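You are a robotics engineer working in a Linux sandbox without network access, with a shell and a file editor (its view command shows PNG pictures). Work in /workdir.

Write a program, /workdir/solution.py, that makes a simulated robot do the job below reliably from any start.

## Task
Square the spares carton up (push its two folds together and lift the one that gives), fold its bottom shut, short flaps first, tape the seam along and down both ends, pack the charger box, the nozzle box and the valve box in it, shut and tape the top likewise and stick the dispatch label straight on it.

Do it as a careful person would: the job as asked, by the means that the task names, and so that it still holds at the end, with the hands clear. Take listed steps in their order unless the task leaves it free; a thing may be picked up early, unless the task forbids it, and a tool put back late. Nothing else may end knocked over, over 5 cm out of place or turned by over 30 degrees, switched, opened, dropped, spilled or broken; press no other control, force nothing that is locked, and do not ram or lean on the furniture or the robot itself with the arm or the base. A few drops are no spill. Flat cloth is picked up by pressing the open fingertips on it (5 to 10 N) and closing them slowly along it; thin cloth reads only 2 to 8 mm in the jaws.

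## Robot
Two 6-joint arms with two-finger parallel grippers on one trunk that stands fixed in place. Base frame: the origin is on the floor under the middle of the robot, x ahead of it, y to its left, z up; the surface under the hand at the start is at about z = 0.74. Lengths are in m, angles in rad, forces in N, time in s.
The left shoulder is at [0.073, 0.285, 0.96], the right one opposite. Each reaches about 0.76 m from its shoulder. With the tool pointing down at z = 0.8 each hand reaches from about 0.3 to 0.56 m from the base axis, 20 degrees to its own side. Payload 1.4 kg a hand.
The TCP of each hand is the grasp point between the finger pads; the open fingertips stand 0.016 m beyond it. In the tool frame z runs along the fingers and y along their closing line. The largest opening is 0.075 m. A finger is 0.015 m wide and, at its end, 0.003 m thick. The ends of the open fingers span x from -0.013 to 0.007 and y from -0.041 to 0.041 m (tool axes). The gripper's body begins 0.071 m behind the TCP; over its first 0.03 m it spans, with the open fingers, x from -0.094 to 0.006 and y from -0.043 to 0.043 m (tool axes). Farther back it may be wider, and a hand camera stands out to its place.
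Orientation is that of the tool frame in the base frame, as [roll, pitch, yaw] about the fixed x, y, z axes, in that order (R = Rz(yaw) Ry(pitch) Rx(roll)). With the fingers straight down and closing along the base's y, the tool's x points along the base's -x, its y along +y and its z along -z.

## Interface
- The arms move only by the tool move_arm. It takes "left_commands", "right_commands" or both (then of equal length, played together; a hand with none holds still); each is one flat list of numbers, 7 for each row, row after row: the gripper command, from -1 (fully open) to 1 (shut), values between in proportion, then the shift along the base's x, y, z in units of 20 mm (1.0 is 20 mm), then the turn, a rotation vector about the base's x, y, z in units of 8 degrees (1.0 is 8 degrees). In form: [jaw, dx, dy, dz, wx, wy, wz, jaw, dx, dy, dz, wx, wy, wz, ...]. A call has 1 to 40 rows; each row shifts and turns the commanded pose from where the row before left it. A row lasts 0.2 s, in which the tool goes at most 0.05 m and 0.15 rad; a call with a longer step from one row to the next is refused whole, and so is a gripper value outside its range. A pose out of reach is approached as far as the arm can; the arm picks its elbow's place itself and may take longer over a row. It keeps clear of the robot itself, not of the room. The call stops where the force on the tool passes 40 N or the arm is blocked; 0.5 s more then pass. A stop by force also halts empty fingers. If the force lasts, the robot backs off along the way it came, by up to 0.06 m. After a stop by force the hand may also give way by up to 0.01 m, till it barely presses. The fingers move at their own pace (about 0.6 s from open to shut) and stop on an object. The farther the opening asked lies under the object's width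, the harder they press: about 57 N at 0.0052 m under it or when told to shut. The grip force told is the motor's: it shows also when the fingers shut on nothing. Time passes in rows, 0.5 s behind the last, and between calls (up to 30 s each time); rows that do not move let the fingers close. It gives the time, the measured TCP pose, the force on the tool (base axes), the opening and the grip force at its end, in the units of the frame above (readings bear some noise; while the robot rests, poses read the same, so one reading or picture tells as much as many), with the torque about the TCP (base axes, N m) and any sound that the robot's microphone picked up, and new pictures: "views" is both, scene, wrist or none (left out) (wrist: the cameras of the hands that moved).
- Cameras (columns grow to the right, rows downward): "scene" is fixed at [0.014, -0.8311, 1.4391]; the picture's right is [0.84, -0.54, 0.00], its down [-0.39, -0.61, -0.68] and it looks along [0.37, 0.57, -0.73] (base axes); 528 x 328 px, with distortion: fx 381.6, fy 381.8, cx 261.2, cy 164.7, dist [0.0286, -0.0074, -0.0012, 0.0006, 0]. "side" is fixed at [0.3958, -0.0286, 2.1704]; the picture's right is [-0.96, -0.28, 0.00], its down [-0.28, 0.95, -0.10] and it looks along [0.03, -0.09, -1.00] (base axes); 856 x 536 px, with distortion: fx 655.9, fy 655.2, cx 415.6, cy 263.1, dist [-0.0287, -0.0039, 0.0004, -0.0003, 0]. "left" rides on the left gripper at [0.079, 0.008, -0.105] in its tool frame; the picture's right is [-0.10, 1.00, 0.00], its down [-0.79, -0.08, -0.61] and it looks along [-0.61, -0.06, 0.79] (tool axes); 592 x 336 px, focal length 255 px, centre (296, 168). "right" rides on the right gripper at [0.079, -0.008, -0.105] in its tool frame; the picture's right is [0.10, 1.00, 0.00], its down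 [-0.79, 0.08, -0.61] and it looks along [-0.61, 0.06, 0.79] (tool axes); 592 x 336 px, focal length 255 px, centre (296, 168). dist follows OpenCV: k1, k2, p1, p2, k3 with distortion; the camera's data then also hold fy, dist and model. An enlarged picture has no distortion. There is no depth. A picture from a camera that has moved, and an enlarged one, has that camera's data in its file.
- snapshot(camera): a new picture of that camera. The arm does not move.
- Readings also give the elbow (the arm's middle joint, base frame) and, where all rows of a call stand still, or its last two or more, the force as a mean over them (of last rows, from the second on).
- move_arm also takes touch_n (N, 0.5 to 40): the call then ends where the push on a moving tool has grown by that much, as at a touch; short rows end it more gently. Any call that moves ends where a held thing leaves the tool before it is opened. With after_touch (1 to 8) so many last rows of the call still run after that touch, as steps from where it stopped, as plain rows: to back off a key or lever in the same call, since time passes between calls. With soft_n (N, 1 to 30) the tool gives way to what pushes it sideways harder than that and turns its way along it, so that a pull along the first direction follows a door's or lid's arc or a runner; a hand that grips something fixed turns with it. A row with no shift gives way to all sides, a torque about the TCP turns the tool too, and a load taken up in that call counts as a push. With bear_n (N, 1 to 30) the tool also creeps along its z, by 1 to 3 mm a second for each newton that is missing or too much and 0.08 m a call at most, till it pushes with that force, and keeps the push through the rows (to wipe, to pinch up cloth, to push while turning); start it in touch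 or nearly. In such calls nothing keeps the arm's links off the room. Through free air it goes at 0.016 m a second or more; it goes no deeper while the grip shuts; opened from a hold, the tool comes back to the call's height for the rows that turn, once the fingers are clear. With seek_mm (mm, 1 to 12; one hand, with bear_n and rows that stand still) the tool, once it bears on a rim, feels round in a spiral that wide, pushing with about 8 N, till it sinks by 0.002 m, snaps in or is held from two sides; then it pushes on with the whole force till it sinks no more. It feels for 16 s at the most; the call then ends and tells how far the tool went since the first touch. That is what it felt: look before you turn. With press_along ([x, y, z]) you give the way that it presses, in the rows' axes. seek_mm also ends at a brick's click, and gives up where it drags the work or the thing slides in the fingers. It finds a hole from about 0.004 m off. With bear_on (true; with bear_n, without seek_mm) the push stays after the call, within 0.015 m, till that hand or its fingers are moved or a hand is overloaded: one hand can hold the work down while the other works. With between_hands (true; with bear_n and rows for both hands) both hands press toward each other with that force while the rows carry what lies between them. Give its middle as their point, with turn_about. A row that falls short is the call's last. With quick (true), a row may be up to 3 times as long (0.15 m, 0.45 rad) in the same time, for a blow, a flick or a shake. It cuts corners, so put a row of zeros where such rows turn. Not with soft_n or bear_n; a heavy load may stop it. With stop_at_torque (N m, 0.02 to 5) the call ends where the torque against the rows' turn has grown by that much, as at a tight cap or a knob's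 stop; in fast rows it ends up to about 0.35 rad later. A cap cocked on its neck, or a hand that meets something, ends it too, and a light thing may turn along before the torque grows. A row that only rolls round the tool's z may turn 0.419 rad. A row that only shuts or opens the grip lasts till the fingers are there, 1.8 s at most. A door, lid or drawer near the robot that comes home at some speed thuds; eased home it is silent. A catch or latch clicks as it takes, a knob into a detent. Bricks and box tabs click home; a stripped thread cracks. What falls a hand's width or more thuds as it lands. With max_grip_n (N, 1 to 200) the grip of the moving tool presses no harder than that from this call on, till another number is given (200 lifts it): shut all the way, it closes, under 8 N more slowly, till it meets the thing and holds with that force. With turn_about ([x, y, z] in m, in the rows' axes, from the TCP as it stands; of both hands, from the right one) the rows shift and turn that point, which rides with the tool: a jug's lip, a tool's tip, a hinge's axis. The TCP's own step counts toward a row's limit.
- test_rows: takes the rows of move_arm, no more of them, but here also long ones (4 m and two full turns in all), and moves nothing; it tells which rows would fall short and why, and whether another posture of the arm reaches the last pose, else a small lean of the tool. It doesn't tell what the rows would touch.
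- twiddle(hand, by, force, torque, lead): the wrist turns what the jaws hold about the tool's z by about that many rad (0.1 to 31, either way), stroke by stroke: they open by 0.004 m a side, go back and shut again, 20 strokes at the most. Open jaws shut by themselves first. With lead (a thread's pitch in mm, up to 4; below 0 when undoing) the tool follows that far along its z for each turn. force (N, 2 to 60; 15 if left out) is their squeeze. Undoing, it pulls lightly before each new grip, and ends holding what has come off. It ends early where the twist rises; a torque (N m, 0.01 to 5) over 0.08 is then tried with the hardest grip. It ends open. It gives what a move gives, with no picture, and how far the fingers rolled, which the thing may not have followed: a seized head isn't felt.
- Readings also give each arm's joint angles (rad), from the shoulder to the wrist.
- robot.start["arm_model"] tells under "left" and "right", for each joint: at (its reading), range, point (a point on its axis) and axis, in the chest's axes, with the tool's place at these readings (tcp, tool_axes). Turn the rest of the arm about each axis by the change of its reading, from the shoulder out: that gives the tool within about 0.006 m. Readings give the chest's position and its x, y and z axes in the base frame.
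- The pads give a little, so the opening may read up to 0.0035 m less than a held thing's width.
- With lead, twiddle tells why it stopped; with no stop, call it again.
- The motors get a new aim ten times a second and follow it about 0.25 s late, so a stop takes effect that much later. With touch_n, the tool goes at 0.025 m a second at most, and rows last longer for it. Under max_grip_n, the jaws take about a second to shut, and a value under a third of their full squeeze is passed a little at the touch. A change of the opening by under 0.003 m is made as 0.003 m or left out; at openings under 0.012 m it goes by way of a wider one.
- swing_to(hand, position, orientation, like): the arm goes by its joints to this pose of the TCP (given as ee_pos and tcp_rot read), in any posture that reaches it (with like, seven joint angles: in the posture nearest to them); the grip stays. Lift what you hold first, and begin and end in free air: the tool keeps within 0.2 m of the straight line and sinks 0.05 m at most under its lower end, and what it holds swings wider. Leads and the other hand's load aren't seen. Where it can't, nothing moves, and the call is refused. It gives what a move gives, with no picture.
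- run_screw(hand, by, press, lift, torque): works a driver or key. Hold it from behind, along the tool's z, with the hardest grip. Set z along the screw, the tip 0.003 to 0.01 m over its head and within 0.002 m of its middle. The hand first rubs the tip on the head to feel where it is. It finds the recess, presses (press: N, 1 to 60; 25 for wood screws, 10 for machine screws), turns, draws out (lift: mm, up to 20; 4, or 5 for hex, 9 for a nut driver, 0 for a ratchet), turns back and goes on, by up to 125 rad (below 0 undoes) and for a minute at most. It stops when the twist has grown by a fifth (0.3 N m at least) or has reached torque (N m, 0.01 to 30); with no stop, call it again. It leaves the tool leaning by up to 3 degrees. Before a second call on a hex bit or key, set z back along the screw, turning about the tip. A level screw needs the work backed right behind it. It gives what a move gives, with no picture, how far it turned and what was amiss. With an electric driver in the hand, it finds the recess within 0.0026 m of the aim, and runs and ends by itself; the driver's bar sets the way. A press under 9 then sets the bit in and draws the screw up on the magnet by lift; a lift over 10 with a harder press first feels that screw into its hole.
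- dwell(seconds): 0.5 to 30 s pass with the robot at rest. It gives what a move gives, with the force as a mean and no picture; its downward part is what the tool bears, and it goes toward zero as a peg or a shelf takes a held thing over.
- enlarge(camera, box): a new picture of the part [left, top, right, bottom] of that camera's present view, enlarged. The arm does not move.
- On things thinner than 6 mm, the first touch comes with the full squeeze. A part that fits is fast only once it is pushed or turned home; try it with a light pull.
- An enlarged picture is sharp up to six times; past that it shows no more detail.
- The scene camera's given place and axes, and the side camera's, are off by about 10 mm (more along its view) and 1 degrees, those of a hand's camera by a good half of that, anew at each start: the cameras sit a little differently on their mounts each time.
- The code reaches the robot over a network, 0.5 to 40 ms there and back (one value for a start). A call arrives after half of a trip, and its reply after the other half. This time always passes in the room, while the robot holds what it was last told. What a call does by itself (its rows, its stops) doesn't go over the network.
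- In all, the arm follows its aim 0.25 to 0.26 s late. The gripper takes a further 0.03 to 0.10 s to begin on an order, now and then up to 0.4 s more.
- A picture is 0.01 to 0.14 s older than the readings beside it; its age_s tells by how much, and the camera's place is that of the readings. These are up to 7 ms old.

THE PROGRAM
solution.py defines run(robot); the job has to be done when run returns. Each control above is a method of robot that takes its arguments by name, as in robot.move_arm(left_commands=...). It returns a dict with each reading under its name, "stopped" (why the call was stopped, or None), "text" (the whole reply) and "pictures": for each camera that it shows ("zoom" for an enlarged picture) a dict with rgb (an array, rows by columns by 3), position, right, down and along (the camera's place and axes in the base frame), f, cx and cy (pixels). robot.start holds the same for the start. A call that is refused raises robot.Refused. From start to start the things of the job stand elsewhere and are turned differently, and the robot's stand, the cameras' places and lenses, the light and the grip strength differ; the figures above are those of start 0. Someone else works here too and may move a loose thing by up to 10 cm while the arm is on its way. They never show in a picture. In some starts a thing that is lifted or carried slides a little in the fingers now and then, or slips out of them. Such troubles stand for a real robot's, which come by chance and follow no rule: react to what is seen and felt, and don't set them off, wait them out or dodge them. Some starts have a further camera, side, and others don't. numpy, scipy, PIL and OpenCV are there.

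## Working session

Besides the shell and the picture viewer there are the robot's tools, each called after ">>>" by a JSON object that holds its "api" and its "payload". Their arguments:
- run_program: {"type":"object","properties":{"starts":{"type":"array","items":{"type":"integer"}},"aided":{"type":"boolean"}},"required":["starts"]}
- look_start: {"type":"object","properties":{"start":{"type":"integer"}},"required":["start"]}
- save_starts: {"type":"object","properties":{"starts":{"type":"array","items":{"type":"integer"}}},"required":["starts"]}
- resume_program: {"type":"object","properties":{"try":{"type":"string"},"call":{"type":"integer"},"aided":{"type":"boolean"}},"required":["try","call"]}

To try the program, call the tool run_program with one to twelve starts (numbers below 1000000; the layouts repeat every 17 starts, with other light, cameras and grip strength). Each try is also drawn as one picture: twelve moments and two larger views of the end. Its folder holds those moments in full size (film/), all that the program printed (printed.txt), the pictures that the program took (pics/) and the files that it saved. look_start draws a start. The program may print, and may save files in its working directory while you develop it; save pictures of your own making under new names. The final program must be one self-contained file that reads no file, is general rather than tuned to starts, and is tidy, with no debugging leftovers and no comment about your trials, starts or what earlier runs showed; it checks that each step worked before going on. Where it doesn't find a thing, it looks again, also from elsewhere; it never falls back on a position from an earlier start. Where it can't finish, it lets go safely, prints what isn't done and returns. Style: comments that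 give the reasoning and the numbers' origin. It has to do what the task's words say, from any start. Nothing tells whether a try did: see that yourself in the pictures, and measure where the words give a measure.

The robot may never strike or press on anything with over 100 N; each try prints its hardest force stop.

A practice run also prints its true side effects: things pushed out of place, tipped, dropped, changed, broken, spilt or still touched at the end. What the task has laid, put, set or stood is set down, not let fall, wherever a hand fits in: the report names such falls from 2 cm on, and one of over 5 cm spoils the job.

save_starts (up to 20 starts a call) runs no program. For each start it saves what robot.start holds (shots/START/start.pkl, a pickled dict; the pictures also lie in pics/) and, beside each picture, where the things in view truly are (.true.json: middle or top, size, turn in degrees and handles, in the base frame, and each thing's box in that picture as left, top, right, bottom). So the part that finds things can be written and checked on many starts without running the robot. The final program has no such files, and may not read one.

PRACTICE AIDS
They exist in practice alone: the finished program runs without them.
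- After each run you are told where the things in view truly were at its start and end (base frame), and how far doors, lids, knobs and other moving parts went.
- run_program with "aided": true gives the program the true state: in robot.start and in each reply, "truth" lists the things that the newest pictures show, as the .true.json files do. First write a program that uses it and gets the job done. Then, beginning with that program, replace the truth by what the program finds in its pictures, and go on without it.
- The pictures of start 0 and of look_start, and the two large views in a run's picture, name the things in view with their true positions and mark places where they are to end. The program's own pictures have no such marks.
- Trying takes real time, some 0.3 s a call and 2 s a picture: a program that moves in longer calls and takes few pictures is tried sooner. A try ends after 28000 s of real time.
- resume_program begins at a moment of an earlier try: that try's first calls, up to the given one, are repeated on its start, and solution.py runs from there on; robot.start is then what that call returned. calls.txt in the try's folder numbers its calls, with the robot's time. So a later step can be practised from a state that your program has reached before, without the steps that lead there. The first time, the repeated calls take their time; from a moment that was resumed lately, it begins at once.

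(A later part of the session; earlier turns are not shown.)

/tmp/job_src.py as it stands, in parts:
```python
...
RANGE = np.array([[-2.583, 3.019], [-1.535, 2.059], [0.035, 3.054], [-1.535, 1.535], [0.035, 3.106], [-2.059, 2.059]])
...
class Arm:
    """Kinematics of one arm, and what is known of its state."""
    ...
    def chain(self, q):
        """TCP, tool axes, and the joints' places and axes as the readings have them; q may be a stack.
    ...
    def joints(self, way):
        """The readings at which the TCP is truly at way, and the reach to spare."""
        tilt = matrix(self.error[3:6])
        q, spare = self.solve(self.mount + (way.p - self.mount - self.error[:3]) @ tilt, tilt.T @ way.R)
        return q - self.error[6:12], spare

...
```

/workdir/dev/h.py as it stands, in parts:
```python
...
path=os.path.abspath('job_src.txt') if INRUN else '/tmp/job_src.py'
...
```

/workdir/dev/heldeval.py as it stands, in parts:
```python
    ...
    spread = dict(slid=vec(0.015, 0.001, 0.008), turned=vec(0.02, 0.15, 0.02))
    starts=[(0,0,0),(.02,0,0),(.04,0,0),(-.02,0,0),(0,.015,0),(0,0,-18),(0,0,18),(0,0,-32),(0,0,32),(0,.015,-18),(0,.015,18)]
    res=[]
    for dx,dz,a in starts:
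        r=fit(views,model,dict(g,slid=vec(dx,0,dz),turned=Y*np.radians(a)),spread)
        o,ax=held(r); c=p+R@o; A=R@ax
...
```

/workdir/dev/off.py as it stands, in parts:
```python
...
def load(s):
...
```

```bash
cd /workdir; awk -F'[][ ]' '$2>=603 && $2<=1135' runs/097_start24/log.txt | sed -E 's/\| sh [0-9]+ b [^ ]+ t [^ ]+//; s/wall\(.*tilt [0-9]+//' | grep -vE "see_carton|glance carton" | cut -c1-190
```

```text
[603 920s] DONE stand_up 1 |  |
[609 928s] refresh charger box x 0.208 y 0.170 yaw -96 (0.88 213) | cha 2,-1,1(0.88 213)
[609 928s] box charger box left [ 0.045 48.     1.     4.    -8.   ] (0, -12) -0.554 |  |
[609 928s] relay 0.29 0.215 -70 (170, 12) 0.813 |  |
[614 946s] glance charger box x 0.209 y 0.169 yaw -96 (0.94 180) | cha 3,-1,1(0.94 180)
[618 949s] take [-0.013  0.003  0.008]   |
[620 952s] trouble: the charger box was missed ['work:2953', 'attempt:2937', 'pack_box:2511', 'take_box:2463']
[622 955s]    ["left (row 1: the arm would meet the robot's body; short by 0.012 m and 0.052 rad)"]
[642 992s] refresh charger box x 0.209 y 0.165 yaw -95 (0.88 152) | cha 3,-2,1(0.88 152)
[642 992s] refresh nozzle box x 0.428 y 0.225 yaw -19 (0.95 219) | noz 3,0,0(0.95 219)
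[642 992s] refresh valve box x 0.568 y 0.157 yaw -16 (0.73 124) | val 3,0,0(0.73 124)
[648 998s] refresh gun x 0.344 y -0.653 yaw 28 (0.77 209) | gun 13,3,1(0.77 209)
[648 998s] RECOVERED
[654 1003s] refresh charger box x 0.209 y 0.165 yaw -95 (0.90 226) | cha 3,-2,1(0.90 226)
[654 1003s] box charger box left [ 0.045 48.     1.    10.     0.   ] (0, -12) -0.507 |  |
[654 1003s] relay 0.29 0.215 -70 (170, 12) 0.808 |  |
[659 1019s] glance charger box x 0.210 y 0.165 yaw -95 (0.95 185) | cha 3,-2,1(0.95 185)
[663 1023s] take [-0.001  0.001  0.001]   |
[666 1029s] trouble: a move was stopped: stopped in row 5 (left hand): the held thing left the tool; the commanded pose is now the measured one ['pack_box:2511', 'take_box:2467', 'move:452',
[677 1043s] trouble: the left hand has lost its hold ['put_back:2896', 'put_box:2496', 'see_box:2471', 'see_held:1353']
[690 1063s] refresh nozzle box x 0.429 y 0.225 yaw -19 (0.90 169) | noz 3,-1,-0(0.90 169)
[690 1063s] refresh valve box x 0.569 y 0.156 yaw -16 (0.75 137) | val 3,0,0(0.75 137)
[696 1069s] refresh gun x 0.343 y -0.653 yaw 28 (0.77 207) | gun 13,3,1(0.77 207)
[707 1089s] find charger box r0 0.212,0.169,-107 (0.90 289); r1 0.216,0.171,-106 (0.61 201); r2 0.338,0.085,-91 (0.16 46); | truth [0.209, 0.171, 0.76] -107.0 0
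[707 1089s] RECOVERED
[713 1108s] refresh charger box x 0.212 y 0.168 yaw -107 (0.90 206) | cha 3,-2,0(0.90 206)
[713 1108s] box charger box left [ 0.045 48.     1.     4.    -8.   ] (0, -12) -0.009 |  |
[713 1108s] relay 0.255 0.215 -70 (180, 12) 0.11 |  |
[717 1116s] glance charger box x 0.213 y 0.169 yaw -107 (0.94 190) | cha 4,-2,0(0.94 190)
[718 1118s]    ["left (row 4: the arm would meet the robot's body; short by 0.011 m and 0.0 rad)"]
[720 1119s]    ["left (row 1: the arm would meet the robot's body; short by 0.009 m and 0.0 rad)"]
[720 1119s] trouble: an arm fell short ['take_box:2460', 'move:452', 'play:409', 'fell_short:420']
[740 1156s] refresh charger box x 0.213 y 0.168 yaw -107 (0.91 166) | cha 3,-2,0(0.91 166)
[740 1156s] refresh nozzle box x 0.428 y 0.225 yaw -19 (0.94 217) | noz 3,0,0(0.94 217)
[740 1156s] refresh valve box x 0.568 y 0.157 yaw -16 (0.73 124) | val 3,0,0(0.73 124)
[746 1163s] refresh gun x 0.343 y -0.653 yaw 28 (0.78 208) | gun 13,3,1(0.78 208)
[746 1163s] RECOVERED
[752 1168s] refresh charger box x 0.212 y 0.169 yaw -107 (0.89 237) | cha 3,-2,0(0.89 237)
[752 1168s] box charger box left [ 0.045 48.     1.    10.     0.   ] (0, -12) 0.004 |  |
[752 1168s] relay 0.29 0.215 -70 (180, 12) 0.666 |  |
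[757 1182s] glance charger box x 0.213 y 0.169 yaw -107 (0.94 209) | cha 4,-2,0(0.94 209)
[761 1185s] take [-0.     0.001  0.001]   |
[768 1195s] held slid [-2. -0.  6.] turned [ 0.  1. -0.] (0.83 101) | vs truth [ 3. -2. -4.]
[772 1200s] down [-0.004  0.003 -0.005]   | l miss[-4  3 -5] felt[-1  1  0]
[775 1202s] open [-0.002  0.004 -0.005]   |
[782 1208s] refresh charger box x 0.288 y 0.218 yaw -69 (0.82 235) | cha 4,-1,0(0.82 235)
[782 1208s] box left [ 0.045 48.     1.    10.     0.   ] (0, 0) 0.987 |  |
[786 1215s] glance charger box x 0.288 y 0.217 yaw -69 (0.86 175) | cha 4,-1,0(0.86 175)
[790 1218s] take [-0.001 -0.     0.001]   |
[800 1230s] held slid [0. 1. 0.] turned [ 1. -1. -0.] (0.61 79) | vs truth [12. -1. -1.]
[801 1236s] trouble: a move was stopped: stopped in row 17 (left hand): the arm was blocked (hand on something outside); the commanded pose is now the measured one ['pack_box:2522', 'set_dow
[813 1255s] held slid [ 1. -0.  0.] turned [ 0. -4.  0.] (0.91 119) | vs truth [ 4. -2. -2.]
[817 1259s] down [-0.007  0.003 -0.003]   | l miss[-7  3 -3] felt[ 0  0 -2]
[820 1261s] open [-0.008  0.002 -0.003]   |
[835 1288s] refresh charger box x 0.284 y 0.220 yaw -67 (0.88 188) | cha 4,-1,1(0.88 188)
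[835 1288s] refresh nozzle box x 0.429 y 0.226 yaw -19 (0.94 223) | noz 3,0,0(0.94 223)
[835 1288s] refresh valve box x 0.569 y 0.157 yaw -16 (0.73 134) | val 4,0,0(0.73 134)
[841 1294s] refresh gun x 0.343 y -0.653 yaw 28 (0.76 203) | gun 13,3,1(0.76 203)
[841 1294s] RECOVERED
[847 1300s] refresh charger box x 0.282 y 0.220 yaw -67 (0.88 253) | cha 3,-2,1(0.88 253)
[847 1300s] box charger box right [0.03 8.   1.   4.   0.  ] (180, -12) 0.273 |  |
[847 1300s] relay 0.5 -0.03 -10 (0, 0) 1 |  |
[852 1315s] glance charger box x 0.283 y 0.219 yaw -67 (0.85 169) | cha 4,-2,1(0.85 169)
[856 1318s] take [ 0.001  0.    -0.   ]   |
[863 1329s] held slid [ 1. -0.  2.] turned [ 0. -1. -0.] (0.34 35) | vs truth [11.  2. -4.]
[867 1334s] down [-0.001  0.006 -0.004]   | l miss[-1  6 -4] felt[ 0  0 -3]
[870 1336s] open [-0.003  0.012 -0.007]   |
[877 1344s] refresh charger box x 0.495 y -0.025 yaw -10 (0.90 247) | cha 5,0,1(0.90 247)
[877 1344s] box right [0.03 8.   1.   4.   0.  ] (0, 0) 0.883 |  |
[882 1358s] glance charger box x 0.496 y -0.025 yaw -10 (0.83 144) | cha 6,0,1(0.83 144)
[886 1362s] take [ 0.001  0.    -0.   ]   |
[896 1372s] held slid [ 0. -2.  1.] turned [-0. -1. -0.] (0.90 114) | vs truth [ 6. -1. -3.]
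[900 1380s] down [-0.004  0.006  0.014]   | r miss[-4  6 14] felt[  0  -1 -17]
[903 1382s] open [-0.003  0.006  0.016]   |
[906 1388s] inside charger box 0.82521677 |  |
[906 1388s] DONE pack_box charger box 1 |  |
[912 1397s] refresh nozzle box x 0.428 y 0.225 yaw -19 (0.91 202) | noz 3,-1,0(0.91 202)
[912 1397s] box nozzle box right [ 0.03  8.    1.   16.    8.  ] (180, -12) -4.539 |  |
[912 1397s] relay 0.5 -0.03 -10 (0, 0) 1 |  |
[917 1411s] glance nozzle box x 0.430 y 0.224 yaw -19 (0.94 165) | noz 4,-1,-0(0.94 165)
[921 1415s] take [ 0.004 -0.001  0.001]   |
[928 1426s] held slid [ 8. -0.  1.] turned [-0.  1. -0.] (0.68 55) | vs truth [11.  2. -5.]
[932 1430s] down [-0.009  0.002 -0.005]   | l miss[-9  2 -5] felt[ 1  0 -4]
[935 1432s] open [-0.017  0.004 -0.011]   |
[942 1441s] refresh nozzle box x 0.491 y -0.026 yaw -10 (0.92 217) | noz 6,0,1(0.92 217)
[942 1441s] box right [ 0.03  8.    1.   16.    8.  ] (0, 0) 1.0 |  |
[947 1454s] glance nozzle box x 0.492 y -0.027 yaw -10 (0.86 124) | noz 7,0,1(0.86 124)
[951 1458s] take [-0.002  0.    -0.003]   |
[961 1469s] held slid [-2. -1. -1.] turned [-0. -1. -0.] (0.97 92) | vs truth [ 7. -1. -2.]
[965 1477s] down [-0.004  0.01   0.014]   | r miss[-4 10 14] felt[  4   1 -20]
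[968 1479s] open [-0.003  0.012  0.017]   |
[971 1485s] inside nozzle box 0.47254762 |  |
[971 1485s] DONE pack_box nozzle box 1 |  |
[977 1493s] refresh valve box x 0.570 y 0.156 yaw -16 (0.79 154) | val 4,0,0(0.79 154)
[977 1493s] box valve box right [ 0.03  8.   -1.    4.    0.  ] (0, 12) -5.06 |  |
[977 1493s] relay 0.29 0.18 -40 (0, 0) 0.51 |  |
[982 1507s] glance valve box x 0.571 y 0.155 yaw -16 (0.84 139) | val 5,0,-0(0.84 139)
[986 1511s] take [ 0.001 -0.    -0.001]   |
[993 1522s] held slid [ 5.  0. -0.] turned [ 0. -1.  0.] (0.41 29) | vs truth [ 5. -3. -4.]
[997 1526s] down [-0.004  0.002 -0.003]   | l miss[-4  2 -3] felt[ 0  0 -1]
[1000 1529s] open [-0.004  0.003 -0.003]   |
[1007 1537s] refresh valve box x 0.287 y 0.183 yaw -41 (0.84 135) | val 4,0,1(0.84 135)
[1007 1537s] box right [ 0.03  8.   -1.    4.    0.  ] (0, 12) 0.603 |  |
[1012 1552s] glance valve box x 0.290 y 0.183 yaw -41 (0.81 102) | val 7,-1,1(0.81 102)
[1016 1555s] take [-0.     0.003  0.001]   |
[1026 1566s] held slid [14. -1.  5.] turned [ -0. -14.   0.] (0.59 51) | vs truth [15. -9. -1.]
[1029 1573s] trouble: a move was stopped: stopped in row 5 (right hand): the held thing left the tool; the commanded pose is now the measured one ['pack_box:2522', 'set_down:2480', 'move:452
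[1032 1579s] bent right 4 J4 ['attempt', 'get_clear']
[1032 1579s] bent right 8 J4 ['attempt', 'get_clear']
[1041 1593s] held slid [16.  0. 10.] turned [-0. -1.  0.] (0.53 35) | vs truth [20. -7. -4.]
[1045 1597s] down [0.    0.006 0.   ]   | r miss[0 6 0] felt[ 0 -1 -4]
[1048 1600s] open [0.004 0.011 0.002]   |
[1064 1629s] refresh valve box x 0.279 y 0.198 yaw -41 (0.77 167) | val 4,-1,0(0.77 167)
[1070 1635s] refresh gun x 0.343 y -0.653 yaw 28 (0.77 256) | gun 13,3,1(0.77 256)
[1070 1635s] RECOVERED
[1076 1640s] refresh valve box x 0.279 y 0.198 yaw -41 (0.74 160) | val 3,-1,0(0.74 160)
[1076 1640s] box valve box right [ 0.018  8.     1.    10.     0.   ] (180, -12) 0.093 |  |
[1076 1640s] relay 0.29 0.18 -40 (0, -12) 0.866 |  |
[1081 1655s] glance valve box x 0.280 y 0.198 yaw -41 (0.85 141) | val 5,-2,-0(0.85 141)
[1085 1659s] take [0.    0.001 0.   ]   |
[1092 1668s] held slid [ 2. -1.  0.] turned [-0. -3.  0.] (0.30 20) | vs truth [ 6. -3. -3.]
[1096 1673s] down [-0.002  0.002 -0.002]   | l miss[-2  2 -2] felt[-1  0 -1]
[1099 1676s] open [-0.002  0.002 -0.002]   |
[1106 1684s] refresh valve box x 0.287 y 0.185 yaw -40 (0.83 139) | val 4,0,1(0.83 139)
[1106 1684s] box right [ 0.018  8.     1.    10.     0.   ] (180, -12) 0.614 |  |
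[1111 1699s] glance valve box x 0.290 y 0.184 yaw -40 (0.80 101) | val 8,0,1(0.80 101)
[1115 1702s] take [-0.002 -0.002 -0.001]   |
[1125 1717s] held slid [ 1. -2.  3.] turned [ -1. -13.  -1.] (0.61 49) | vs truth [ 6. -4. -0.]
[1129 1724s] down [ 0.004 -0.    -0.008]   | r miss[ 4  0 -8] felt[0 0 1]
[1132 1726s] open [ 0.006  0.    -0.01 ]   |
[1135 1732s] inside valve box 1.6062135 |  |
[1135 1732s] DONE pack_box valve box 1 |  |
[1135 1732s] plan left 0/32 0/24 0/15 0.766 |  |
[1135 1732s] pinch [0.09, -10, -1] 1.0 |  |
```

```bash
cd /workdir; sed -i 's/    starts=\[(0,0,0),/    starts=[(0,0,0),(0,0,0),(0,0,0),/; s/    for dx,dz,a in starts:/    for k,(dx,dz,a) in enumerate(starts):/; s/turned=Y\*np.radians(a)),spread)/turned=Y*np.radians(a)),spread if k>1 else dict(slid=vec(.008,.001,.006),turned=vec(.02,(.02,.05)[k],.02)))/' dev/heldeval.py; (python dev/heldeval.py 0 & python dev/heldeval.py 1; wait); cat > dev/heldshow.py <<'E'
import pickle,numpy as np,collections
O=sorted(pickle.load(open('/tmp/held0.pkl','rb'))+pickle.load(open('/tmp/held1.pkl','rb')),key=lambda o:(o[0].split('/')[0],int(o[0].split('_')[-1][:-4])))
for fn,n,nv,starts,res in O:
    m=[r[0]*min(r[1],150) for r in res]; new=2+int(np.argmax(m[2:]))
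    if max(res[0][5],res[1][5],res[new][5])>5 or res[new][0]-res[0][0]>.08 or res[0][0]<.35:
        print(fn[:-4].replace('_start','_').replace('gun_',''),n[:3],nv,' | '.join('%s %.2f %d s%d,%d t%d e%d %s'%(k,r[0],r[1],r[2][0]*1e3,r[2][2]*1e3,r[3],r[5],'%d,%d,%d'%tuple(r[4]*1e3)) for k,r in (('0',res[0]),('1',res[1]),('n%d'%new,res[new]))))
E
python dev/heldshow.py
```

```text
091_0/620 cha 3 0 0.63 66 s0,6 t0 e1 14,-2,-3 | 1 0.67 70 s0,6 t-2 e0 14,-2,-2 | n7 0.77 80 s0,6 t-4 e2 14,-1,-2
091_0/706 val 3 0 0.75 33 s2,0 t0 e0 15,0,-1 | 1 0.77 33 s2,0 t0 e0 15,0,-1 | n12 0.85 35 s-1,4 t-2 e1 17,-5,-3
091_11/762 val 3 0 0.45 19 s2,3 t0 e10 -3,6,-1 | 1 0.44 19 s0,5 t0 e10 -2,4,-1 | n3 0.54 25 s12,-9 t0 e9 -10,21,2
091_5/494 red 2 0 0.57 124 s12,2 t-1 e6 8,11,4 | 1 0.58 128 s11,0 t-4 e3 7,10,4 | n12 0.58 129 s11,0 t-4 e3 7,10,4
091_5/1026 red 2 0 0.59 134 s14,0 t-1 e5 7,11,5 | 1 0.63 142 s13,-2 t-4 e2 6,11,4 | n11 0.63 144 s12,-3 t-5 e2 6,10,4
091_7/543 red 3 0 0.60 152 s4,1 t-2 e4 17,6,2 | 1 0.55 137 s3,-3 t-6 e4 16,5,3 | n7 0.56 138 s2,-9 t-10 e7 16,4,5
091_7/753 cha 3 0 0.45 46 s-4,9 t0 e34 1,2,5 | 1 0.43 45 s-4,9 t0 e33 1,2,5 | n9 0.75 83 s0,10 t-34 e0 0,3,-4
091_7/1174 red 3 0 0.55 143 s0,-3 t-1 e4 16,5,4 | 1 0.51 134 s0,-5 t-3 e4 16,5,4 | n12 0.54 140 s0,-5 t-3 e5 16,5,4
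092_14/292 red 3 0 0.15 33 s15,-2 t0 e17 -26,-23,-25 | 1 0.17 36 s18,-2 t2 e14 -23,-22,-24 | n6 0.80 142 s48,-8 t15 e1 -1,-6,-7
093_20/488 red 2 0 0.33 69 s3,-7 t0 e0 3,3,-5 | 1 0.33 69 s3,-7 t-1 e1 3,4,-5 | n3 0.34 70 s3,-7 t-1 e1 3,3,-5
093_20/551 red 3 0 0.47 145 s3,-6 t0 e1 9,7,3 | 1 0.51 159 s3,-6 t-2 e2 8,6,3 | n9 0.56 170 s0,-8 t-6 e6 6,4,0
093_20/737 val 3 0 0.50 27 s-8,4 t0 e3 8,3,1 | 1 0.59 32 s-6,4 t3 e0 7,3,0 | n9 0.65 39 s0,-1 t-31 e27 2,4,2
093_20/1059 red 3 0 0.48 149 s2,-7 t0 e1 10,6,5 | 1 0.47 147 s2,-7 t0 e1 9,6,4 | n9 0.55 166 s-1,-9 t-6 e6 6,3,1
093_25/537 red 3 0 0.35 94 s0,-5 t0 e2 1,1,-9 | 1 0.43 114 s0,-7 t-3 e3 1,1,-8 | n6 0.43 116 s0,-7 t-3 e3 1,1,-8
093_25/753 val 3 0 0.38 22 s0,4 t0 e0 4,0,-2 | 1 0.38 22 s2,0 t0 e0 3,2,0 | n2 0.41 25 s-3,2 t-8 e7 8,-2,0
093_25/786 val 3 0 0.52 33 s6,6 t0 e2 4,-4,-3 | 1 0.52 32 s6,6 t0 e2 4,-4,-3 | n2 0.67 41 s12,11 t17 e14 8,-11,-7
093_29/774 val 3 0 0.38 21 s5,0 t0 e10 -1,-2,-1 | 1 0.40 22 s5,1 t0 e10 -1,-2,-1 | n2 0.45 25 s10,-4 t0 e10 -5,3,0
093_32/625 noz 3 0 0.49 35 s-6,-8 t0 e0 4,-4,25 | 1 0.49 36 s-5,-7 t2 e1 4,-4,24 | n5 0.50 36 s-4,-3 t7 e7 5,-4,20
093_33/917 cha 3 0 0.30 24 s1,8 t0 e3 -1,3,1 | 1 0.34 27 s1,11 t-2 e1 0,3,-1 | n10 0.33 29 s-13,10 t23 e20 10,0,8
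096_36/617 red 3 0 0.27 58 s5,-4 t0 e1 -1,6,-7 | 1 0.27 57 s5,-3 t0 e1 -1,6,-7 | n5 0.29 61 s5,-4 t0 e1 -1,6,-7
096_36/798 cha 3 0 0.83 87 s7,6 t0 e5 -2,5,-3 | 1 0.84 87 s7,6 t0 e5 -2,5,-3 | n11 0.84 88 s7,6 t0 e5 -2,5,-3
096_36/906 val 3 0 0.54 30 s-3,-1 t0 e0 -3,5,-2 | 1 0.54 30 s-3,0 t0 e0 -3,5,-2 | n6 0.62 29 s0,2 t6 e6 -4,7,-6
096_38/469 red 3 0 0.28 76 s1,-4 t0 e0 -3,0,-5 | 1 0.29 80 s2,-5 t0 e0 -4,0,-5 | n8 0.30 83 s6,-5 t2 e2 -5,-1,-9
096_38/648 noz 3 0 0.49 38 s7,-1 t0 e0 -5,0,-3 | 1 0.49 39 s7,-1 t0 e0 -5,0,-4 | n8 0.56 48 s-7,-2 t24 e23 2,-2,6
096_38/713 val 3 0 0.40 22 s-8,-2 t0 e0 0,-1,3 | 1 0.52 27 s-5,-2 t4 e4 -3,0,1 | n5 0.58 35 s-11,5 t5 e6 6,-2,-1
097_17/789 val 3 0 0.49 20 s3,4 t0 e0 14,-2,-4 | 1 0.50 20 s-3,6 t6 e5 17,-8,-3 | n3 0.59 43 s22,-2 t-18 e17 6,13,-4
097_24/863 cha 3 0 0.32 34 s1,1 t-1 e0 10,1,-3 | 1 0.34 35 s1,1 t-1 e0 10,1,-3 | n11 0.35 36 s1,2 t-1 e0 10,1,-3
097_24/1026 val 3 0 0.47 29 s1,7 t0 e3 10,0,-4 | 1 0.45 28 s1,6 t0 e4 9,0,-4 | n3 0.59 51 s13,5 t-14 e17 14,-8,-1
097_24/1041 val 3 0 0.55 36 s15,9 t0 e7 20,-7,-4 | 1 0.59 38 s15,9 t-1 e7 19,-6,-3 | n6 0.55 36 s14,11 t-1 e7 19,-6,-5
097_24/1092 val 3 0 0.28 19 s3,1 t0 e4 4,-1,-4 | 1 0.32 21 s2,1 t-1 e3 5,-2,-3 | n11 0.37 18 s-5,9 t-9 e4 13,-7,-9
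097_24/1125 val 3 0 0.56 42 s4,9 t0 e10 4,0,-7 | 1 0.58 43 s3,9 t-1 e9 4,-1,-6 | n2 0.61 49 s0,3 t-12 e1 6,-4,0
097_30/784 val 3 0 0.28 11 s-5,-1 t0 e0 1,-10,5 | 1 0.50 19 s-3,2 t5 e4 1,-10,1 | n3 0.53 31 s23,-3 t-21 e21 -8,9,-7
097_36/541 red 3 0 0.26 57 s4,-3 t0 e0 -1,6,-7 | 1 0.28 61 s3,-3 t0 e0 -2,6,-7 | n11 0.29 64 s1,-1 t-1 e1 0,7,-4
097_36/717 cha 3 0 0.81 88 s4,7 t0 e5 -2,5,-2 | 1 0.81 88 s4,7 t0 e5 -2,5,-2 | n2 0.82 89 s4,7 t0 e5 -2,5,-3
097_36/1018 red 3 0 0.27 62 s5,-4 t0 e0 -1,6,-7 | 1 0.28 63 s5,-4 t0 e0 -1,6,-7 | n7 0.30 69 s5,-4 t0 e0 -1,6,-6
097_42/712 val 3 0 0.37 21 s0,0 t0 e0 4,4,-3 | 1 0.38 21 s0,0 t0 e0 4,4,-3 | n7 0.42 23 s-4,-3 t-10 e11 7,1,1
097_50/516 red 3 0 0.38 90 s5,13 t-1 e11 7,5,-6 | 1 0.49 118 s2,2 t-11 e2 5,5,-3 | n2 0.52 126 s1,1 t-14 e1 6,5,-2
097_50/523 red 3 0 0.43 96 s5,14 t-1 e11 6,8,-6 | 1 0.63 132 s1,3 t-14 e2 7,7,-2 | n4 0.65 136 s1,3 t-14 e2 7,7,-2
097_50/584 red 3 0 0.52 147 s4,14 t-2 e10 8,13,1 | 1 0.63 179 s2,11 t-6 e7 7,12,1 | n4 0.65 181 s2,10 t-8 e6 6,12,1
097_50/669 cha 3 0 0.38 33 s5,9 t0 e6 -1,6,-3 | 1 0.35 31 s4,9 t-1 e5 -1,6,-3 | n8 0.38 35 s5,9 t20 e14 -3,6,-2
097_50/774 noz 3 0 0.30 21 s1,0 t0 e0 0,5,0 | 1 0.31 22 s2,0 t0 e0 0,5,0 | n5 0.39 27 s-11,-18 t13 e13 -4,7,21
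097_50/1140 red 3 0 0.18 42 s11,11 t0 e28 -23,-2,-22 | 1 0.19 44 s7,5 t-9 e19 -21,-2,-17 | n9 0.53 127 s-2,17 t-29 e0 5,5,-2
097_50/1146 red 3 0 0.15 34 s11,12 t0 e29 -21,2,-20 | 1 0.20 44 s6,12 t-9 e20 -13,3,-14 | n9 0.54 127 s-1,17 t-29 e1 6,6,-2
097_50/1323 red 3 0 0.35 84 s5,34 t-1 e18 11,15,0 | 1 0.63 145 s0,27 t-13 e7 7,11,-2 | n3 0.68 152 s0,25 t-16 e5 6,10,-2
```

```bash
cd /workdir; python - <<'E'
import sys; sys.path.insert(0,'/workdir/dev')
from h import *
J=pickle.load(open('runs/097_start50/joints.pkl','rb')); a=Arm('right')
for n,name,c,q,aim,drift,bias,push,w,who in J:
    if name=='right' and 1197<=n<=1330: print(n,who[:6],'cmd',np.round(c,2),'q-c',np.round(q-c,2),'p',np.round(a.chain(q)[0],2),np.round(a.chain(c)[0],2))
print(RANGE.T)
E
grep -n "bent\|out of reach\|short by" runs/097_start50/log.txt | cut -c1-200 | tail
```

```text
1197 move cmd [ 0.4  -0.11  2.79 -1.01  1.65 -0.49] q-c [ 0.02 -0.   -0.02  0.02 -0.01  0.02] p [ 0.43 -0.17  0.97] [ 0.43 -0.18  0.97]
1198 move cmd [ 0.65  0.02  2.74 -1.13  1.91 -0.64] q-c [-0.01 -0.01  0.01  0.04 -0.03  0.01] p [ 0.42 -0.13  0.96] [ 0.42 -0.13  0.97]
1199 move cmd [ 0.66  0.04  2.73 -1.14  1.93 -0.64] q-c [-0.01 -0.02  0.01  0.05 -0.03  0.  ] p [ 0.42 -0.12  0.96] [ 0.42 -0.12  0.97]
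1200 move cmd [ 0.67  0.04  2.73 -1.14  1.93 -0.64] q-c [-0.01 -0.02  0.01  0.04 -0.03  0.  ] p [ 0.42 -0.12  0.96] [ 0.42 -0.12  0.97]
1201 move cmd [ 0.67  0.04  2.73 -1.13  1.94 -0.64] q-c [-0.01 -0.01  0.01  0.04 -0.02  0.  ] p [ 0.42 -0.12  0.96] [ 0.42 -0.12  0.97]
1202 move cmd [ 0.85  0.22  2.67 -1.26  2.11 -0.78] q-c [-0.   -0.01  0.02  0.09 -0.01  0.03] p [ 0.4  -0.08  0.93] [ 0.41 -0.08  0.95]
1203 move cmd [ 0.84  0.22  2.7  -1.27  2.09 -0.78] q-c [ 0.01 -0.   -0.01  0.08  0.01  0.03] p [ 0.4  -0.08  0.93] [ 0.4  -0.08  0.94]
1204 move cmd [ 0.83  0.22  2.7  -1.27  2.08 -0.78] q-c [ 0.01 -0.   -0.01  0.07  0.01  0.03] p [ 0.4  -0.08  0.93] [ 0.4  -0.08  0.94]
1205 move cmd [ 0.83  0.22  2.71 -1.27  2.08 -0.78] q-c [ 0.01  0.   -0.01  0.07  0.01  0.03] p [ 0.4  -0.08  0.93] [ 0.4  -0.08  0.94]
1207 move cmd [ 0.84  0.22  2.69 -1.24  2.09 -0.78] q-c [ 0.   -0.    0.    0.05 -0.01  0.04] p [ 0.4  -0.08  0.93] [ 0.4  -0.08  0.94]
1208 move cmd [ 0.91 -0.04  2.76 -1.08  2.18 -0.78] q-c [ 0.    0.04 -0.01  0.03 -0.03  0.03] p [ 0.37 -0.09  0.96] [ 0.37 -0.09  0.98]
1211 travel cmd [-0.59  0.88  1.14  1.2   1.52  1.76] q-c [-0.05 -0.06 -0.01 -0.04 -0.01  0.  ] p [ 0.48 -0.54  0.87] [ 0.47 -0.51  0.84]
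1212 travel cmd [-0.59  0.88  1.14  1.2   1.52  1.76] q-c [-0.04 -0.06 -0.01 -0.04 -0.    0.  ] p [ 0.48 -0.54  0.87] [ 0.47 -0.51  0.84]
1217 travel cmd [-0.35  0.39  1.45  1.46  0.72  1.64] q-c [-0.    0.04 -0.01 -0.01  0.12  0.01] p [ 0.44 -0.29  1.02] [ 0.44 -0.28  1.05]
1227 travel cmd [-0.35  0.39  1.45  1.46  0.72  1.64] q-c [-0.    0.03 -0.01 -0.02  0.12  0.01] p [ 0.44 -0.29  1.02] [ 0.44 -0.28  1.05]
1229 travel cmd [-0.39 -0.44  2.08  1.26  0.83  1.26] q-c [-0.    0.02 -0.01  0.02  0.06 -0.02] p [ 0.28 -0.25  1.07] [ 0.28 -0.24  1.08]
1231 travel cmd [-0.75  0.53  1.88  1.53  0.47  0.24] q-c [ 0.   -0.    0.02 -0.11  0.08 -0.01] p [ 0.33 -0.35  0.95] [ 0.33 -0.34  0.98]
1235 travel cmd [-0.59  0.88  1.11  1.16  1.52  1.76] q-c [ 0.   -0.02  0.01  0.06 -0.08 -0.08] p [ 0.48 -0.5   0.85] [ 0.48 -0.52  0.84]
1237 move cmd [-0.58  0.81  1.09  1.26  1.35  1.66] q-c [-0.    0.05  0.02 -0.02  0.08  0.01] p [ 0.48 -0.5   0.86] [ 0.49 -0.49  0.89]
1238 move cmd [-0.6   0.81  0.9   1.46  1.35  1.66] q-c [ 0.01  0.04  0.03 -0.03  0.07  0.01] p [ 0.48 -0.5   0.91] [ 0.48 -0.49  0.94]
1242 travel cmd [-0.6   0.88  1.14  1.16  1.52  1.76] q-c [-0.01 -0.02 -0.04  0.09 -0.04 -0.05] p [ 0.47 -0.51  0.86] [ 0.48 -0.52  0.84]
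1247 travel cmd [-0.23  0.17  1.75  1.23  0.72  1.83] q-c [ 0.    0.03 -0.    0.01  0.12 -0.  ] p [ 0.41 -0.24  1.02] [ 0.41 -0.22  1.04]
1257 travel cmd [-0.23  0.17  1.75  1.23  0.72  1.83] q-c [ 0.    0.03  0.    0.01  0.12 -0.  ] p [ 0.41 -0.23  1.02] [ 0.41 -0.22  1.04]
1259 travel cmd [-0.6   0.54  1.81  1.35  0.38  1.87] q-c [ 0.   -0.    0.   -0.03  0.11  0.03] p [ 0.42 -0.34  0.95] [ 0.43 -0.35  0.97]
1261 travel cmd [-0.69  0.27  2.23  1.27  0.48  0.34] q-c [ 0.01  0.02 -0.01 -0.07  0.04 -0.01] p [ 0.29 -0.29  0.95] [ 0.29 -0.29  0.97]
1265 travel cmd [-0.6   0.88  1.11  1.16  1.52  1.76] q-c [ 0.01 -0.01  0.01  0.07 -0.09 -0.08] p [ 0.48 -0.5   0.85] [ 0.48 -0.53  0.84]
1267 move cmd [-0.59  0.81  1.09  1.26  1.34  1.65] q-c [ 0.    0.05  0.03 -0.02  0.08  0.01] p [ 0.47 -0.5   0.86] [ 0.49 -0.49  0.89]
1268 move cmd [-0.6   0.81  0.9   1.47  1.34  1.65] q-c [ 0.01  0.04  0.04 -0.03  0.07  0.01] p [ 0.47 -0.5   0.91] [ 0.48 -0.49  0.94]
1272 travel cmd [-0.59  0.88  1.14  1.16  1.52  1.76] q-c [-0.02 -0.03 -0.    0.07 -0.03 -0.05] p [ 0.46 -0.51  0.85] [ 0.48 -0.52  0.84]
1277 travel cmd [-0.04  0.14  1.69  1.41  0.88  1.22] q-c [-0.    0.02  0.01 -0.03  0.1  -0.01] p [ 0.35 -0.19  1.02] [ 0.34 -0.17  1.04]
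1287 travel cmd [-0.04  0.14  1.69  1.41  0.88  1.22] q-c [-0.    0.02  0.02 -0.02  0.1  -0.02] p [ 0.34 -0.19  1.02] [ 0.34 -0.17  1.04]
1290 travel cmd [-0.57  0.45  1.94  1.21  0.37  1.92] q-c [-0.    0.    0.01 -0.01  0.12 -0.01] p [ 0.41 -0.33  0.95] [ 0.42 -0.33  0.97]
1292 travel cmd [-0.65  0.19  2.33  1.2   0.46  0.4 ] q-c [ 0.01  0.01  0.   -0.07  0.05 -0.01] p [ 0.28 -0.27  0.95] [ 0.28 -0.27  0.97]
1296 travel cmd [-0.59  0.88  1.11  1.2   1.52  1.76] q-c [ 0.   -0.03  0.05  0.04 -0.07 -0.07] p [ 0.47 -0.49  0.85] [ 0.48 -0.52  0.84]
1298 move cmd [-0.58  0.79  1.16  1.26  1.36  1.67] q-c [-0.    0.05  0.   -0.02  0.08  0.01] p [ 0.47 -0.49  0.85] [ 0.48 -0.48  0.88]
1299 move cmd [-0.6   0.79  0.94  1.47  1.36  1.66] q-c [ 0.    0.05  0.04 -0.03  0.07  0.  ] p [ 0.47 -0.5   0.91] [ 0.48 -0.49  0.94]
1303 travel cmd [-0.59  0.88  1.14  1.16  1.52  1.76] q-c [-0.01 -0.03 -0.01  0.09 -0.03 -0.05] p [ 0.46 -0.51  0.85] [ 0.48 -0.52  0.84]
1308 travel cmd [-0.02  0.3   1.58  1.44  0.72  1.62] q-c [-0.    0.03  0.01 -0.01  0.12  0.  ] p [ 0.39 -0.16  1.02] [ 0.39 -0.15  1.05]
1313 travel cmd [-0.6   0.88  1.11  1.16  1.52  1.76] q-c [ 0.01 -0.01  0.    0.05 -0.01 -0.03] p [ 0.48 -0.51  0.85] [ 0.48 -0.53  0.84]
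1315 move cmd [-0.59  0.82  1.08  1.23  1.43  1.71] q-c [ 0.    0.06  0.01 -0.    0.07  0.01] p [ 0.48 -0.51  0.85] [ 0.49 -0.51  0.89]
1316 move cmd [-0.59  0.81  0.89  1.44  1.43  1.71] q-c [ 0.01  0.05  0.04 -0.02  0.07  0.01] p [ 0.48 -0.51  0.9 ] [ 0.49 -0.51  0.94]
1320 travel cmd [-0.6   0.88  1.14  1.16  1.52  1.76] q-c [-0.   -0.03  0.01  0.04 -0.01 -0.03] p [ 0.47 -0.51  0.84] [ 0.47 -0.52  0.84]
1324 move cmd [-0.71  0.91  1.31  0.94  1.16  1.67] q-c [ 0.   -0.    0.    0.03  0.11  0.01] p [ 0.46 -0.53  0.8 ] [ 0.48 -0.52  0.81]
1325 trim cmd [-0.71  0.91  1.31  0.92  1.22  1.7 ] q-c [ 0.    0.   -0.    0.02  0.05 -0.01] p [ 0.47 -0.53  0.8 ] [ 0.48 -0.53  0.81]
1326 move cmd [-0.71  0.94  1.33  0.88  1.22  1.7 ] q-c [-0.   -0.02  0.    0.01  0.03 -0.01] p [ 0.47 -0.53  0.79] [ 0.48 -0.53  0.79]
1327 move cmd [-0.71  0.96  1.34  0.87  1.29  1.7 ] q-c [-0.01 -0.03 -0.01  0.01 -0.05 -0.02] p [ 0.47 -0.53  0.79] [ 0.46 -0.53  0.77]
1328 grip cmd [-0.71  0.96  1.34  0.87  1.29  1.7 ] q-c [-0.01 -0.02 -0.01  0.01 -0.01 -0.01] p [ 0.47 -0.54  0.78] [ 0.46 -0.53  0.77]
1329 move cmd [-0.75  0.82  1.22  1.11  1.29  1.63] q-c [ 0.01  0.03  0.01 -0.02 -0.01  0.02] p [ 0.46 -0.55  0.85] [ 0.46 -0.55  0.86]
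[[-2.583 -1.535  0.035 -1.535  0.035 -2.059]
 [ 3.019  2.059  3.054  1.535  3.106  2.059]]
113:[371 520s] bent right 7 J4 ['let_back', 'unpinch']
120:[399 556s]  bent | sh 90 b 96,92,-1,74 t 1.1,-,-0,2.0 wall(0.344,-0.235,0.877) yaw -65 tilt 90 | l miss[-1 -1  2] felt[ 1  0 -3]
121:[401 559s]  bent | sh 89 b 96,92,-1,38 t 1.1,-,-0,1.9 wall(0.345,-0.236,0.876) yaw -65 tilt 90 | l miss[ 2 -1  2] felt[-2  2 -2]
125:[416 576s]  bent | sh 90 b 96,92,74,37 t 1.1,-,0,2.7 wall(0.345,-0.236,0.876) yaw -66 tilt 90 | l miss[-1  1  0] felt[ 0  0 -3]
126:[418 579s]  bent | sh 90 b 96,92,38,37 t 1.1,-,0,1.8 wall(0.345,-0.236,0.877) yaw -66 tilt 90 | l miss[-1  0 -1] felt[ 0  1 -2]
256:[740 1008s]    ["left (row 1: the arm can't take that pose from this posture; short by 0.0 m and 0.07 rad)"]
340:[1008 1341s]  bent | sh 88 b 91,90,-,90 t 98,91,59,-1.1 wall(0.514,-0.195,0.792) yaw -71 tilt 90 | l miss[-5  0  2] felt[ 7 -7 -4] r miss[-2  1 -2] felt[ 0  0 -3]
341:[1010 1344s]  bent | sh 88 b -,90,90,90 t 98,91,30,-1.1 wall(0.515,-0.196,0.792) yaw -72 tilt 90 | l miss[-1  0  3] felt[ 3 -3 -4] r miss[-1  1 -3] felt[ 0  0 -2]
358:[1060 1393s]  bent | sh 89 b 91,90,90,90 t 98,89,43,75 wall(0.519,-0.201,0.792) yaw -73 tilt 90 | l miss[-5  2 -2] felt[ 1 -2 -3]
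359:[1062 1396s]  bent | sh 89 b 91,90,90,90 t 98,87,43,39 wall(0.519,-0.201,0.792) yaw -72 tilt 90 | l miss[-4  2 -5] felt[ 0 -1 -2]
```

```bash
cd /workdir; F='s/\| sh [0-9]+ b [^ ]+ t [^ ]+//'; awk -F'[][ ]' '$2>=1018 && $2<=1056' runs/097_start36/log.txt | sed -E "$F" | cut -c1-200; echo; awk -F'[][ ]' '$2>=582 && $2<=597' runs/097_start42/log.txt | sed -E "$F" | cut -c1-200; echo;  awk -F'[][ ]' '$2>=1144 && $2<=1220' runs/097_start17/log.txt | sed -E "$F" | cut -c1-160 | grep -v "box"; grep -h -B1 "carton is not where" runs/097_start{50,17}/log.txt | cut -c1-150; grep -h "glance carton" runs/097_start*/log.txt | grep sealed | grep -v lying | sed -E 's/.*\(([0-9.]+ [0-9]+)\) \|.*/\1/' | sort -n | head -30 | tr '\n' ';'
```

```text
[1018 1377s] held slid [ 5. -2. -4.] turned [ 0. -0. -0.] (0.29 66) | vs truth [-2.  6. -7.]
[1019 1380s] top [0.    0.    0.004] |  | l miss[-3  7 -4] felt[ 0 -1 -9] r miss[ 8 -4  4] felt[-1 -1 -7]
[1025 1385s] held slid [ 6. -1. -6.] turned [-1. -1. -1.] (0.64 155) | vs truth [-2.  7. -4.]
[1028 1388s]  . [ -0.136  -0.05  -12.      1.      0.   ] [1. 1. 2.] [0. 0. 4.] 0 |  | l miss[-3  6 -4] felt[  1  -1 -10] r miss[1 1 2] felt[ 0  1 -2]
[1029 1389s]    ['heard: rip']
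[1030 1390s]  . [ -0.136  -0.05  -12.      6.5     0.   ] [1. 2. 2.] [ 5. -0.  4.] 1 |  | l miss[-4  5 -3] felt[  3  -5 -10] r miss[2 2 4] felt[-2  5 -3]
[1031 1391s]    ['heard: rip']
[1032 1392s]  . [-0.136 -0.03  -9.     6.5    0.   ] [ 0. -3. -3.] [ 6. -0.  4.] 1 |  | l miss[-4  5 -3] felt[  3  -5 -10] r miss[-3 -1 -4] felt[-2  5  1]
[1033 1393s]    ['heard: rip']
[1033 1393s]  . [-0.136 -0.018 -5.     6.     0.   ] [0. 0. 2.] [6. 0. 4.] 0 |  | l miss[-4  5 -3] felt[  2  -5 -10] r miss[0 0 1] felt[-2  5  0]
[1034 1394s]    ['heard: rip']
[1037 1396s]  . [-0.136 -0.009 -2.     6.     0.   ] [ 3. 13.  8.] [8. 0. 4.] 3 |  | l miss[-3  5 -4] felt[  2  -5 -10] r miss[11  8 25] felt[-2  4 -6]
[1041 1400s]  . [-0.136 -0.009 -2.     0.5    0.   ] [-6.  2. -1.] [8. 0. 4.] 3 |  | l miss[-3  7 -4] felt[  1  -1 -10] r miss[ 4 -5  2] felt[-2  0  2]
[1043 1402s]  . [-0.136  0.02   2.     0.     0.   ] [-0. -1. -1.] [8. 0. 4.] 1 |  | l miss[-4  7 -4] felt[  0  -1 -10]
[1044 1403s]  . [-0.114  0.02   5.     0.     0.   ] [ 2. -1. -1.] [8. 0. 4.] 0 |  | l miss[-3  7 -4] felt[  0  -1 -10]
[1045 1404s]  . [-0.114  0.012  5.     0.     1.   ] [-3.  1. -0.] [8. 0. 4.] 0 |  | l miss[-3  7 -4] felt[  0  -1 -10] r miss[ 3 -5  0] felt[-1  0  0]
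[1047 1406s]  . [-0.114  0.012  8.     0.     7.5  ] [-4. -2. -1.] [ 8.  0. -3.] 1 |  | l miss[-3  7 -4] felt[  0  -1 -10] r miss[ 0 -3 -1] felt[ 0  0 -7]
[1048 1407s]    ['heard: rip']
[1049 1408s]  . [-0.09   0.012  8.     0.     7.5  ] [-2. -2.  0.] [ 8.  0. -4.] 1 |  | l miss[-3  7 -4] felt[  0  -1 -10] r miss[  2 -10   0] felt[ 1  1 -8]
[1050 1409s]    ['heard: rip']
[1050 1409s]  . [-0.06   0.012  8.     0.     7.5  ] [-1. -3. -0.] [ 8.  0. -4.] 0 |  | l miss[-3  7 -4] felt[  0  -1 -10] r miss[ 1 -9  0] felt[  2   2 -10]
[1051 1409s] up  wall(0.477,-0.181,0.792) yaw -64 tilt 90 | l miss[-3  7 -4] felt[  0  -1 -10] r miss[ 1 -9  0] felt[  2   2 -10]
[1051 1409s] anchor (-0.098, 0.072) -33.0 1.0 |  | l miss[-3  7 -4] felt[  0  -1 -10] r miss[ 1 -9  0] felt[  2   2 -10]
[1053 1415s] anchored  wall(0.477,-0.181,0.792) yaw -64 tilt 90 | l miss[  6  15 -28] felt[-2 -1 -5] r miss[ 1 -9  0] felt[ 2  2 -9]
[1055 1417s]    ['heard: rip']
[1055 1417s]  . [-0.03   0.012  8.     0.     7.5  ] [-3. -2. -0.] [ 0.  0. -4.] 1 |  | l miss[ -3  30 -54] felt[-2 -1 -3] r miss[ 1 -7  0] felt[ 1  1 -8]
[1055 1417s] trouble: the roller is off its way ['attempt:2937', 'seal:2298', 'tape:2254', 'roll:2205']

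[582 877s] plan [-0.04 58.   38.  ] 0.75 [ 0.367 -0.2    0.792]  wall(0.408,-0.204,0.915) yaw -76 tilt 180 |
[587 891s] glance carton x 0.409 y -0.201 yaw -75 shear 89 lying 1 sealed 1 (0.59 184)  wall(0.408,-0.204,0.915) yaw -76 tilt 180
[593 901s] up 0.003  wall(0.409,-0.167,0.837) yaw -62 tilt 90 |
[595 906s]    ["left (row 1: the arm can't take that pose from this posture; short by 0.0 m and 0.052 rad)"]
[595 906s] trouble: an arm fell short ['stand_up:1728', 'grip:457', 'play:409', 'fell_short:420']

[1150 1624s] label_angle carton left end 94 right end 90 near 90 far 92 x 0.395 y -0.218 yaw -62 shear 90 sealed 1 (0.58 317)  wall(0.458,-0.179,0.792) yaw -62 
[1150 1624s] label [  0.438  -0.199 -61.465   0.103] 0.772 139 |  |
[1156 1632s] refresh gun x 0.389 y -0.680 yaw 16 (0.85 159) | gun 16,3,1(0.85 159)
[1156 1632s] shifting -0.08 [0.423 0.31  0.852] 1 1.0 |  |
[1160 1636s] glance gun x 0.390 y -0.680 yaw 16 (0.72 158) | gun 17,3,1(0.72 158)
[1167 1646s]    ["right(row 1: the arm can't take that pose from this posture; short by 0.0 m and 0.052 rad)"]
[1167 1646s] trouble: an arm fell short ['leave_gun:2098', 'grip:457', 'play:409', 'fell_short:420']
[1181 1676s] see_carton carton left end 94 right end 90 near 90 far 92 x 0.393 y -0.218 yaw -62 shear 90 sealed 1 (0.61 325)  wall(0.458,-0.179,0.792) yaw -62 t
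[1195 1688s] see_carton carton left end 94 right end 90 near 90 far 92 x 0.394 y -0.217 yaw -62 shear 90 sealed 1 (0.68 753)  wall(0.458,-0.179,0.792) yaw -62 t
[1201 1695s] refresh gun x 0.469 y -0.704 yaw 22 (0.88 265) | gun 16,3,1(0.88 265)
[1201 1695s] RECOVERED
[1207 1699s] refresh gun x 0.469 y -0.704 yaw 22 (0.81 219) | gun 15,4,1(0.81 219)
[1207 1699s] shifting -0.08 [0.423 0.31  0.852] 1 1.0 |  |
[1211 1706s] glance gun x 0.470 y -0.703 yaw 22 (0.75 152) | gun 16,4,1(0.75 152)
[1218 1716s]    ["right(row 1: the arm can't take that pose from this posture; short by 0.0 m and 0.052 rad)"]
[1218 1716s] trouble: an arm fell short ['leave_gun:2098', 'grip:457', 'play:409', 'fell_short:420']
[765 1045s] glance carton NOT FOUND | sh 88 b -,90,90,90 t 1.0,-1.2,-2.3,-0 wall(0.499,-0.184,0.792) yaw -66 tilt 90
[765 1045s] trouble: the carton is not where it was ['work:2953', 'attempt:2937', 'pack_box:2519', 'glance:1332']
--
[612 894s] glance carton NOT FOUND | sh 88 b -,90,90,90 t 0,0,-1,1.2 wall(0.457,-0.235,0.792) yaw -62 tilt 90
[612 894s] trouble: the carton is not where it was ['work:2953', 'attempt:2937', 'pack_box:2519', 'glance:1332']
0.36 105;0.37 108;0.38 111;0.39 112;0.39 112;0.41 131;0.43 157;0.44 120;0.44 136;0.44 183;0.45 101;0.45 113;0.45 127;0.45 145;0.45 166;0.46 133;0.46 184;0.47 156;0.47 170;0.47 195;0.48 104;0.48 136;0.48 145;0.48 167;0.48 176;0.49 152;0.49 187;0.49 212;0.50 136;0.50 157;
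```

```bash
cd /workdir; grep -n "def straighten" -A42 src/g_flaps.py | cut -d- -f2- | cut -c1-200; grep -n "def hold_shut" -A45 src/g_flaps.py | cut -d- -f2- | cut -c1-200
```

```text
142:    def straighten(self, twist=11):
        """If the standing carton has got away from the work spot, or has turned by over twist, take it by a long flap and slide it back.
        Where a strip of tape already holds the flaps too low for that, it is pushed."""
        def stages(share):
            first = self.carton.values
            return [self.carton.but(**moved(first, part * share * apart(first, goal))) for part in (0, 0.33, 0.67, 1)]

        def astray():
            off = apart(self.carton.values, goal)
            return norm(off[:2]) > 0.045 or abs(off[2]) > twist

        goal = self.standing(self.carton).values
        if max(self.carton.values[name] for name in LONGS) > 70:
            for _ in range(10):
                if not (astray() and self.shove(goal)):
                    break
            return
        for hand, name in product(HANDS, LONGS):
            if not astray():
                return
            side = self.arms[hand].side
            options = [(2 - 2 * share + abs(along), share, (side * along, -side * slant, facing))
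                       for share in (1, 0.6) for along in (0, 0.05, 0.09) for slant in range(-20, 81, 20) for facing in (1, -1)]
            path = self.take_flap(hand, name, stages, options)
            if path:
                self.rig.move(speed=0.04, swivel=15, wait=0.4, **{hand: path})
                self.unpinch(hand)
                self.see_carton(hands=[])

    def bend(self, name, depths):
        """Bend a flap in between the fingers, to the first of these depths for which there is room, and let it come back.
        Unlike a push, this puts no sideways force on the light carton; 2.5 N downward keep it from tipping."""
        def stages(depth):
            return [self.carton] + [self.carton.but(**{name: share * depth}) for share in (0.33, 0.67, 1, 0.75, 0.5)]

        hand = HANDS[name in SHORTS]
        places = product((-0.06, -0.09, -0.104), range(40, 91, 10)) if name in LONGS else product((-0.03, 0, 0.03), range(-10, 51, 10))
        path = self.take_flap(hand, name, stages, [(cost, depth, (*place, facing)) for place in places
                                                   for cost, depth in zip(np.linspace(0, 0.75, len(depths)), depths) for facing in (1, -1)])
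        if path:
            for part in (path[:3], path[3:]):
                self.rig.move(speed=0.05, swivel=22, wait=0.6, **{hand: [Way(way.p, way.R, 0, -2.5 * Z) for way in part]})
                self.note(" bent")
270:    def hold_shut(self, beside):
        """The left hand's open fingertips come down astride the seam, shut both long flaps and keep them so.
        It leaves room for the right hand to come to the waypoint beside."""
        def stages():
            first = min(self.carton.values[name] for name in LONGS)
            return [self.carton.but(**dict.fromkeys(LONGS, angle)) for angle in np.linspace(first, 90, 5)[[0, 0, 1, 2, 3, 4]]]

        def path(turns):
            ways = []
            for i, (carton, R) in enumerate(zip(stages(), turns)):
                hinge, out, _ = carton.flap("far")
                jaw = np.clip(WIDTH + 0.13 * out @ carton.w, 0.05, OPEN)
                height = hinge[2] + out[2] * (WIDTH - jaw) / 2 / -(out @ carton.w) + 0.007 + 0.03 * (i == 0)
                ways.append(tip_at(vec(*carton.centre[:2], height) - carton.u * 0.07, R, jaw, -Z * (0, 1, 4, 6, 8, 11)[i]))
            return ways

        options = [(tilt / 300, pointing(self.carton.yaw + off, tilt)) for off in (0, 8) for tilt in range(25, 66, 5)]
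        turns, ease = self.plan_turns("left", path, options, stages(), [self.arms["right"].here(0)] * 5 + [beside])
        self.note("plan hold", *dict.fromkeys("%d/%d" % (wrap(bearing(R[:, 2]) - self.carton.yaw), np.degrees(np.arccos(-R[2, 2]))) for R in turns), ease, truth=False)
        self.require(ease, "hold the flaps shut")
        self.travel("left", path(turns)[0])
        self.glance("carton", "left")
        self.rig.trim("left")
        self.press(left=path(turns)[1:])
        self.things["carton"] = stages()[-1].values
        self.glance("carton", "left")
        if self.arms["left"].tip()[2] > self.carton.top[2] + 0.012:
            raise Trouble("the long flaps are not shut")
```

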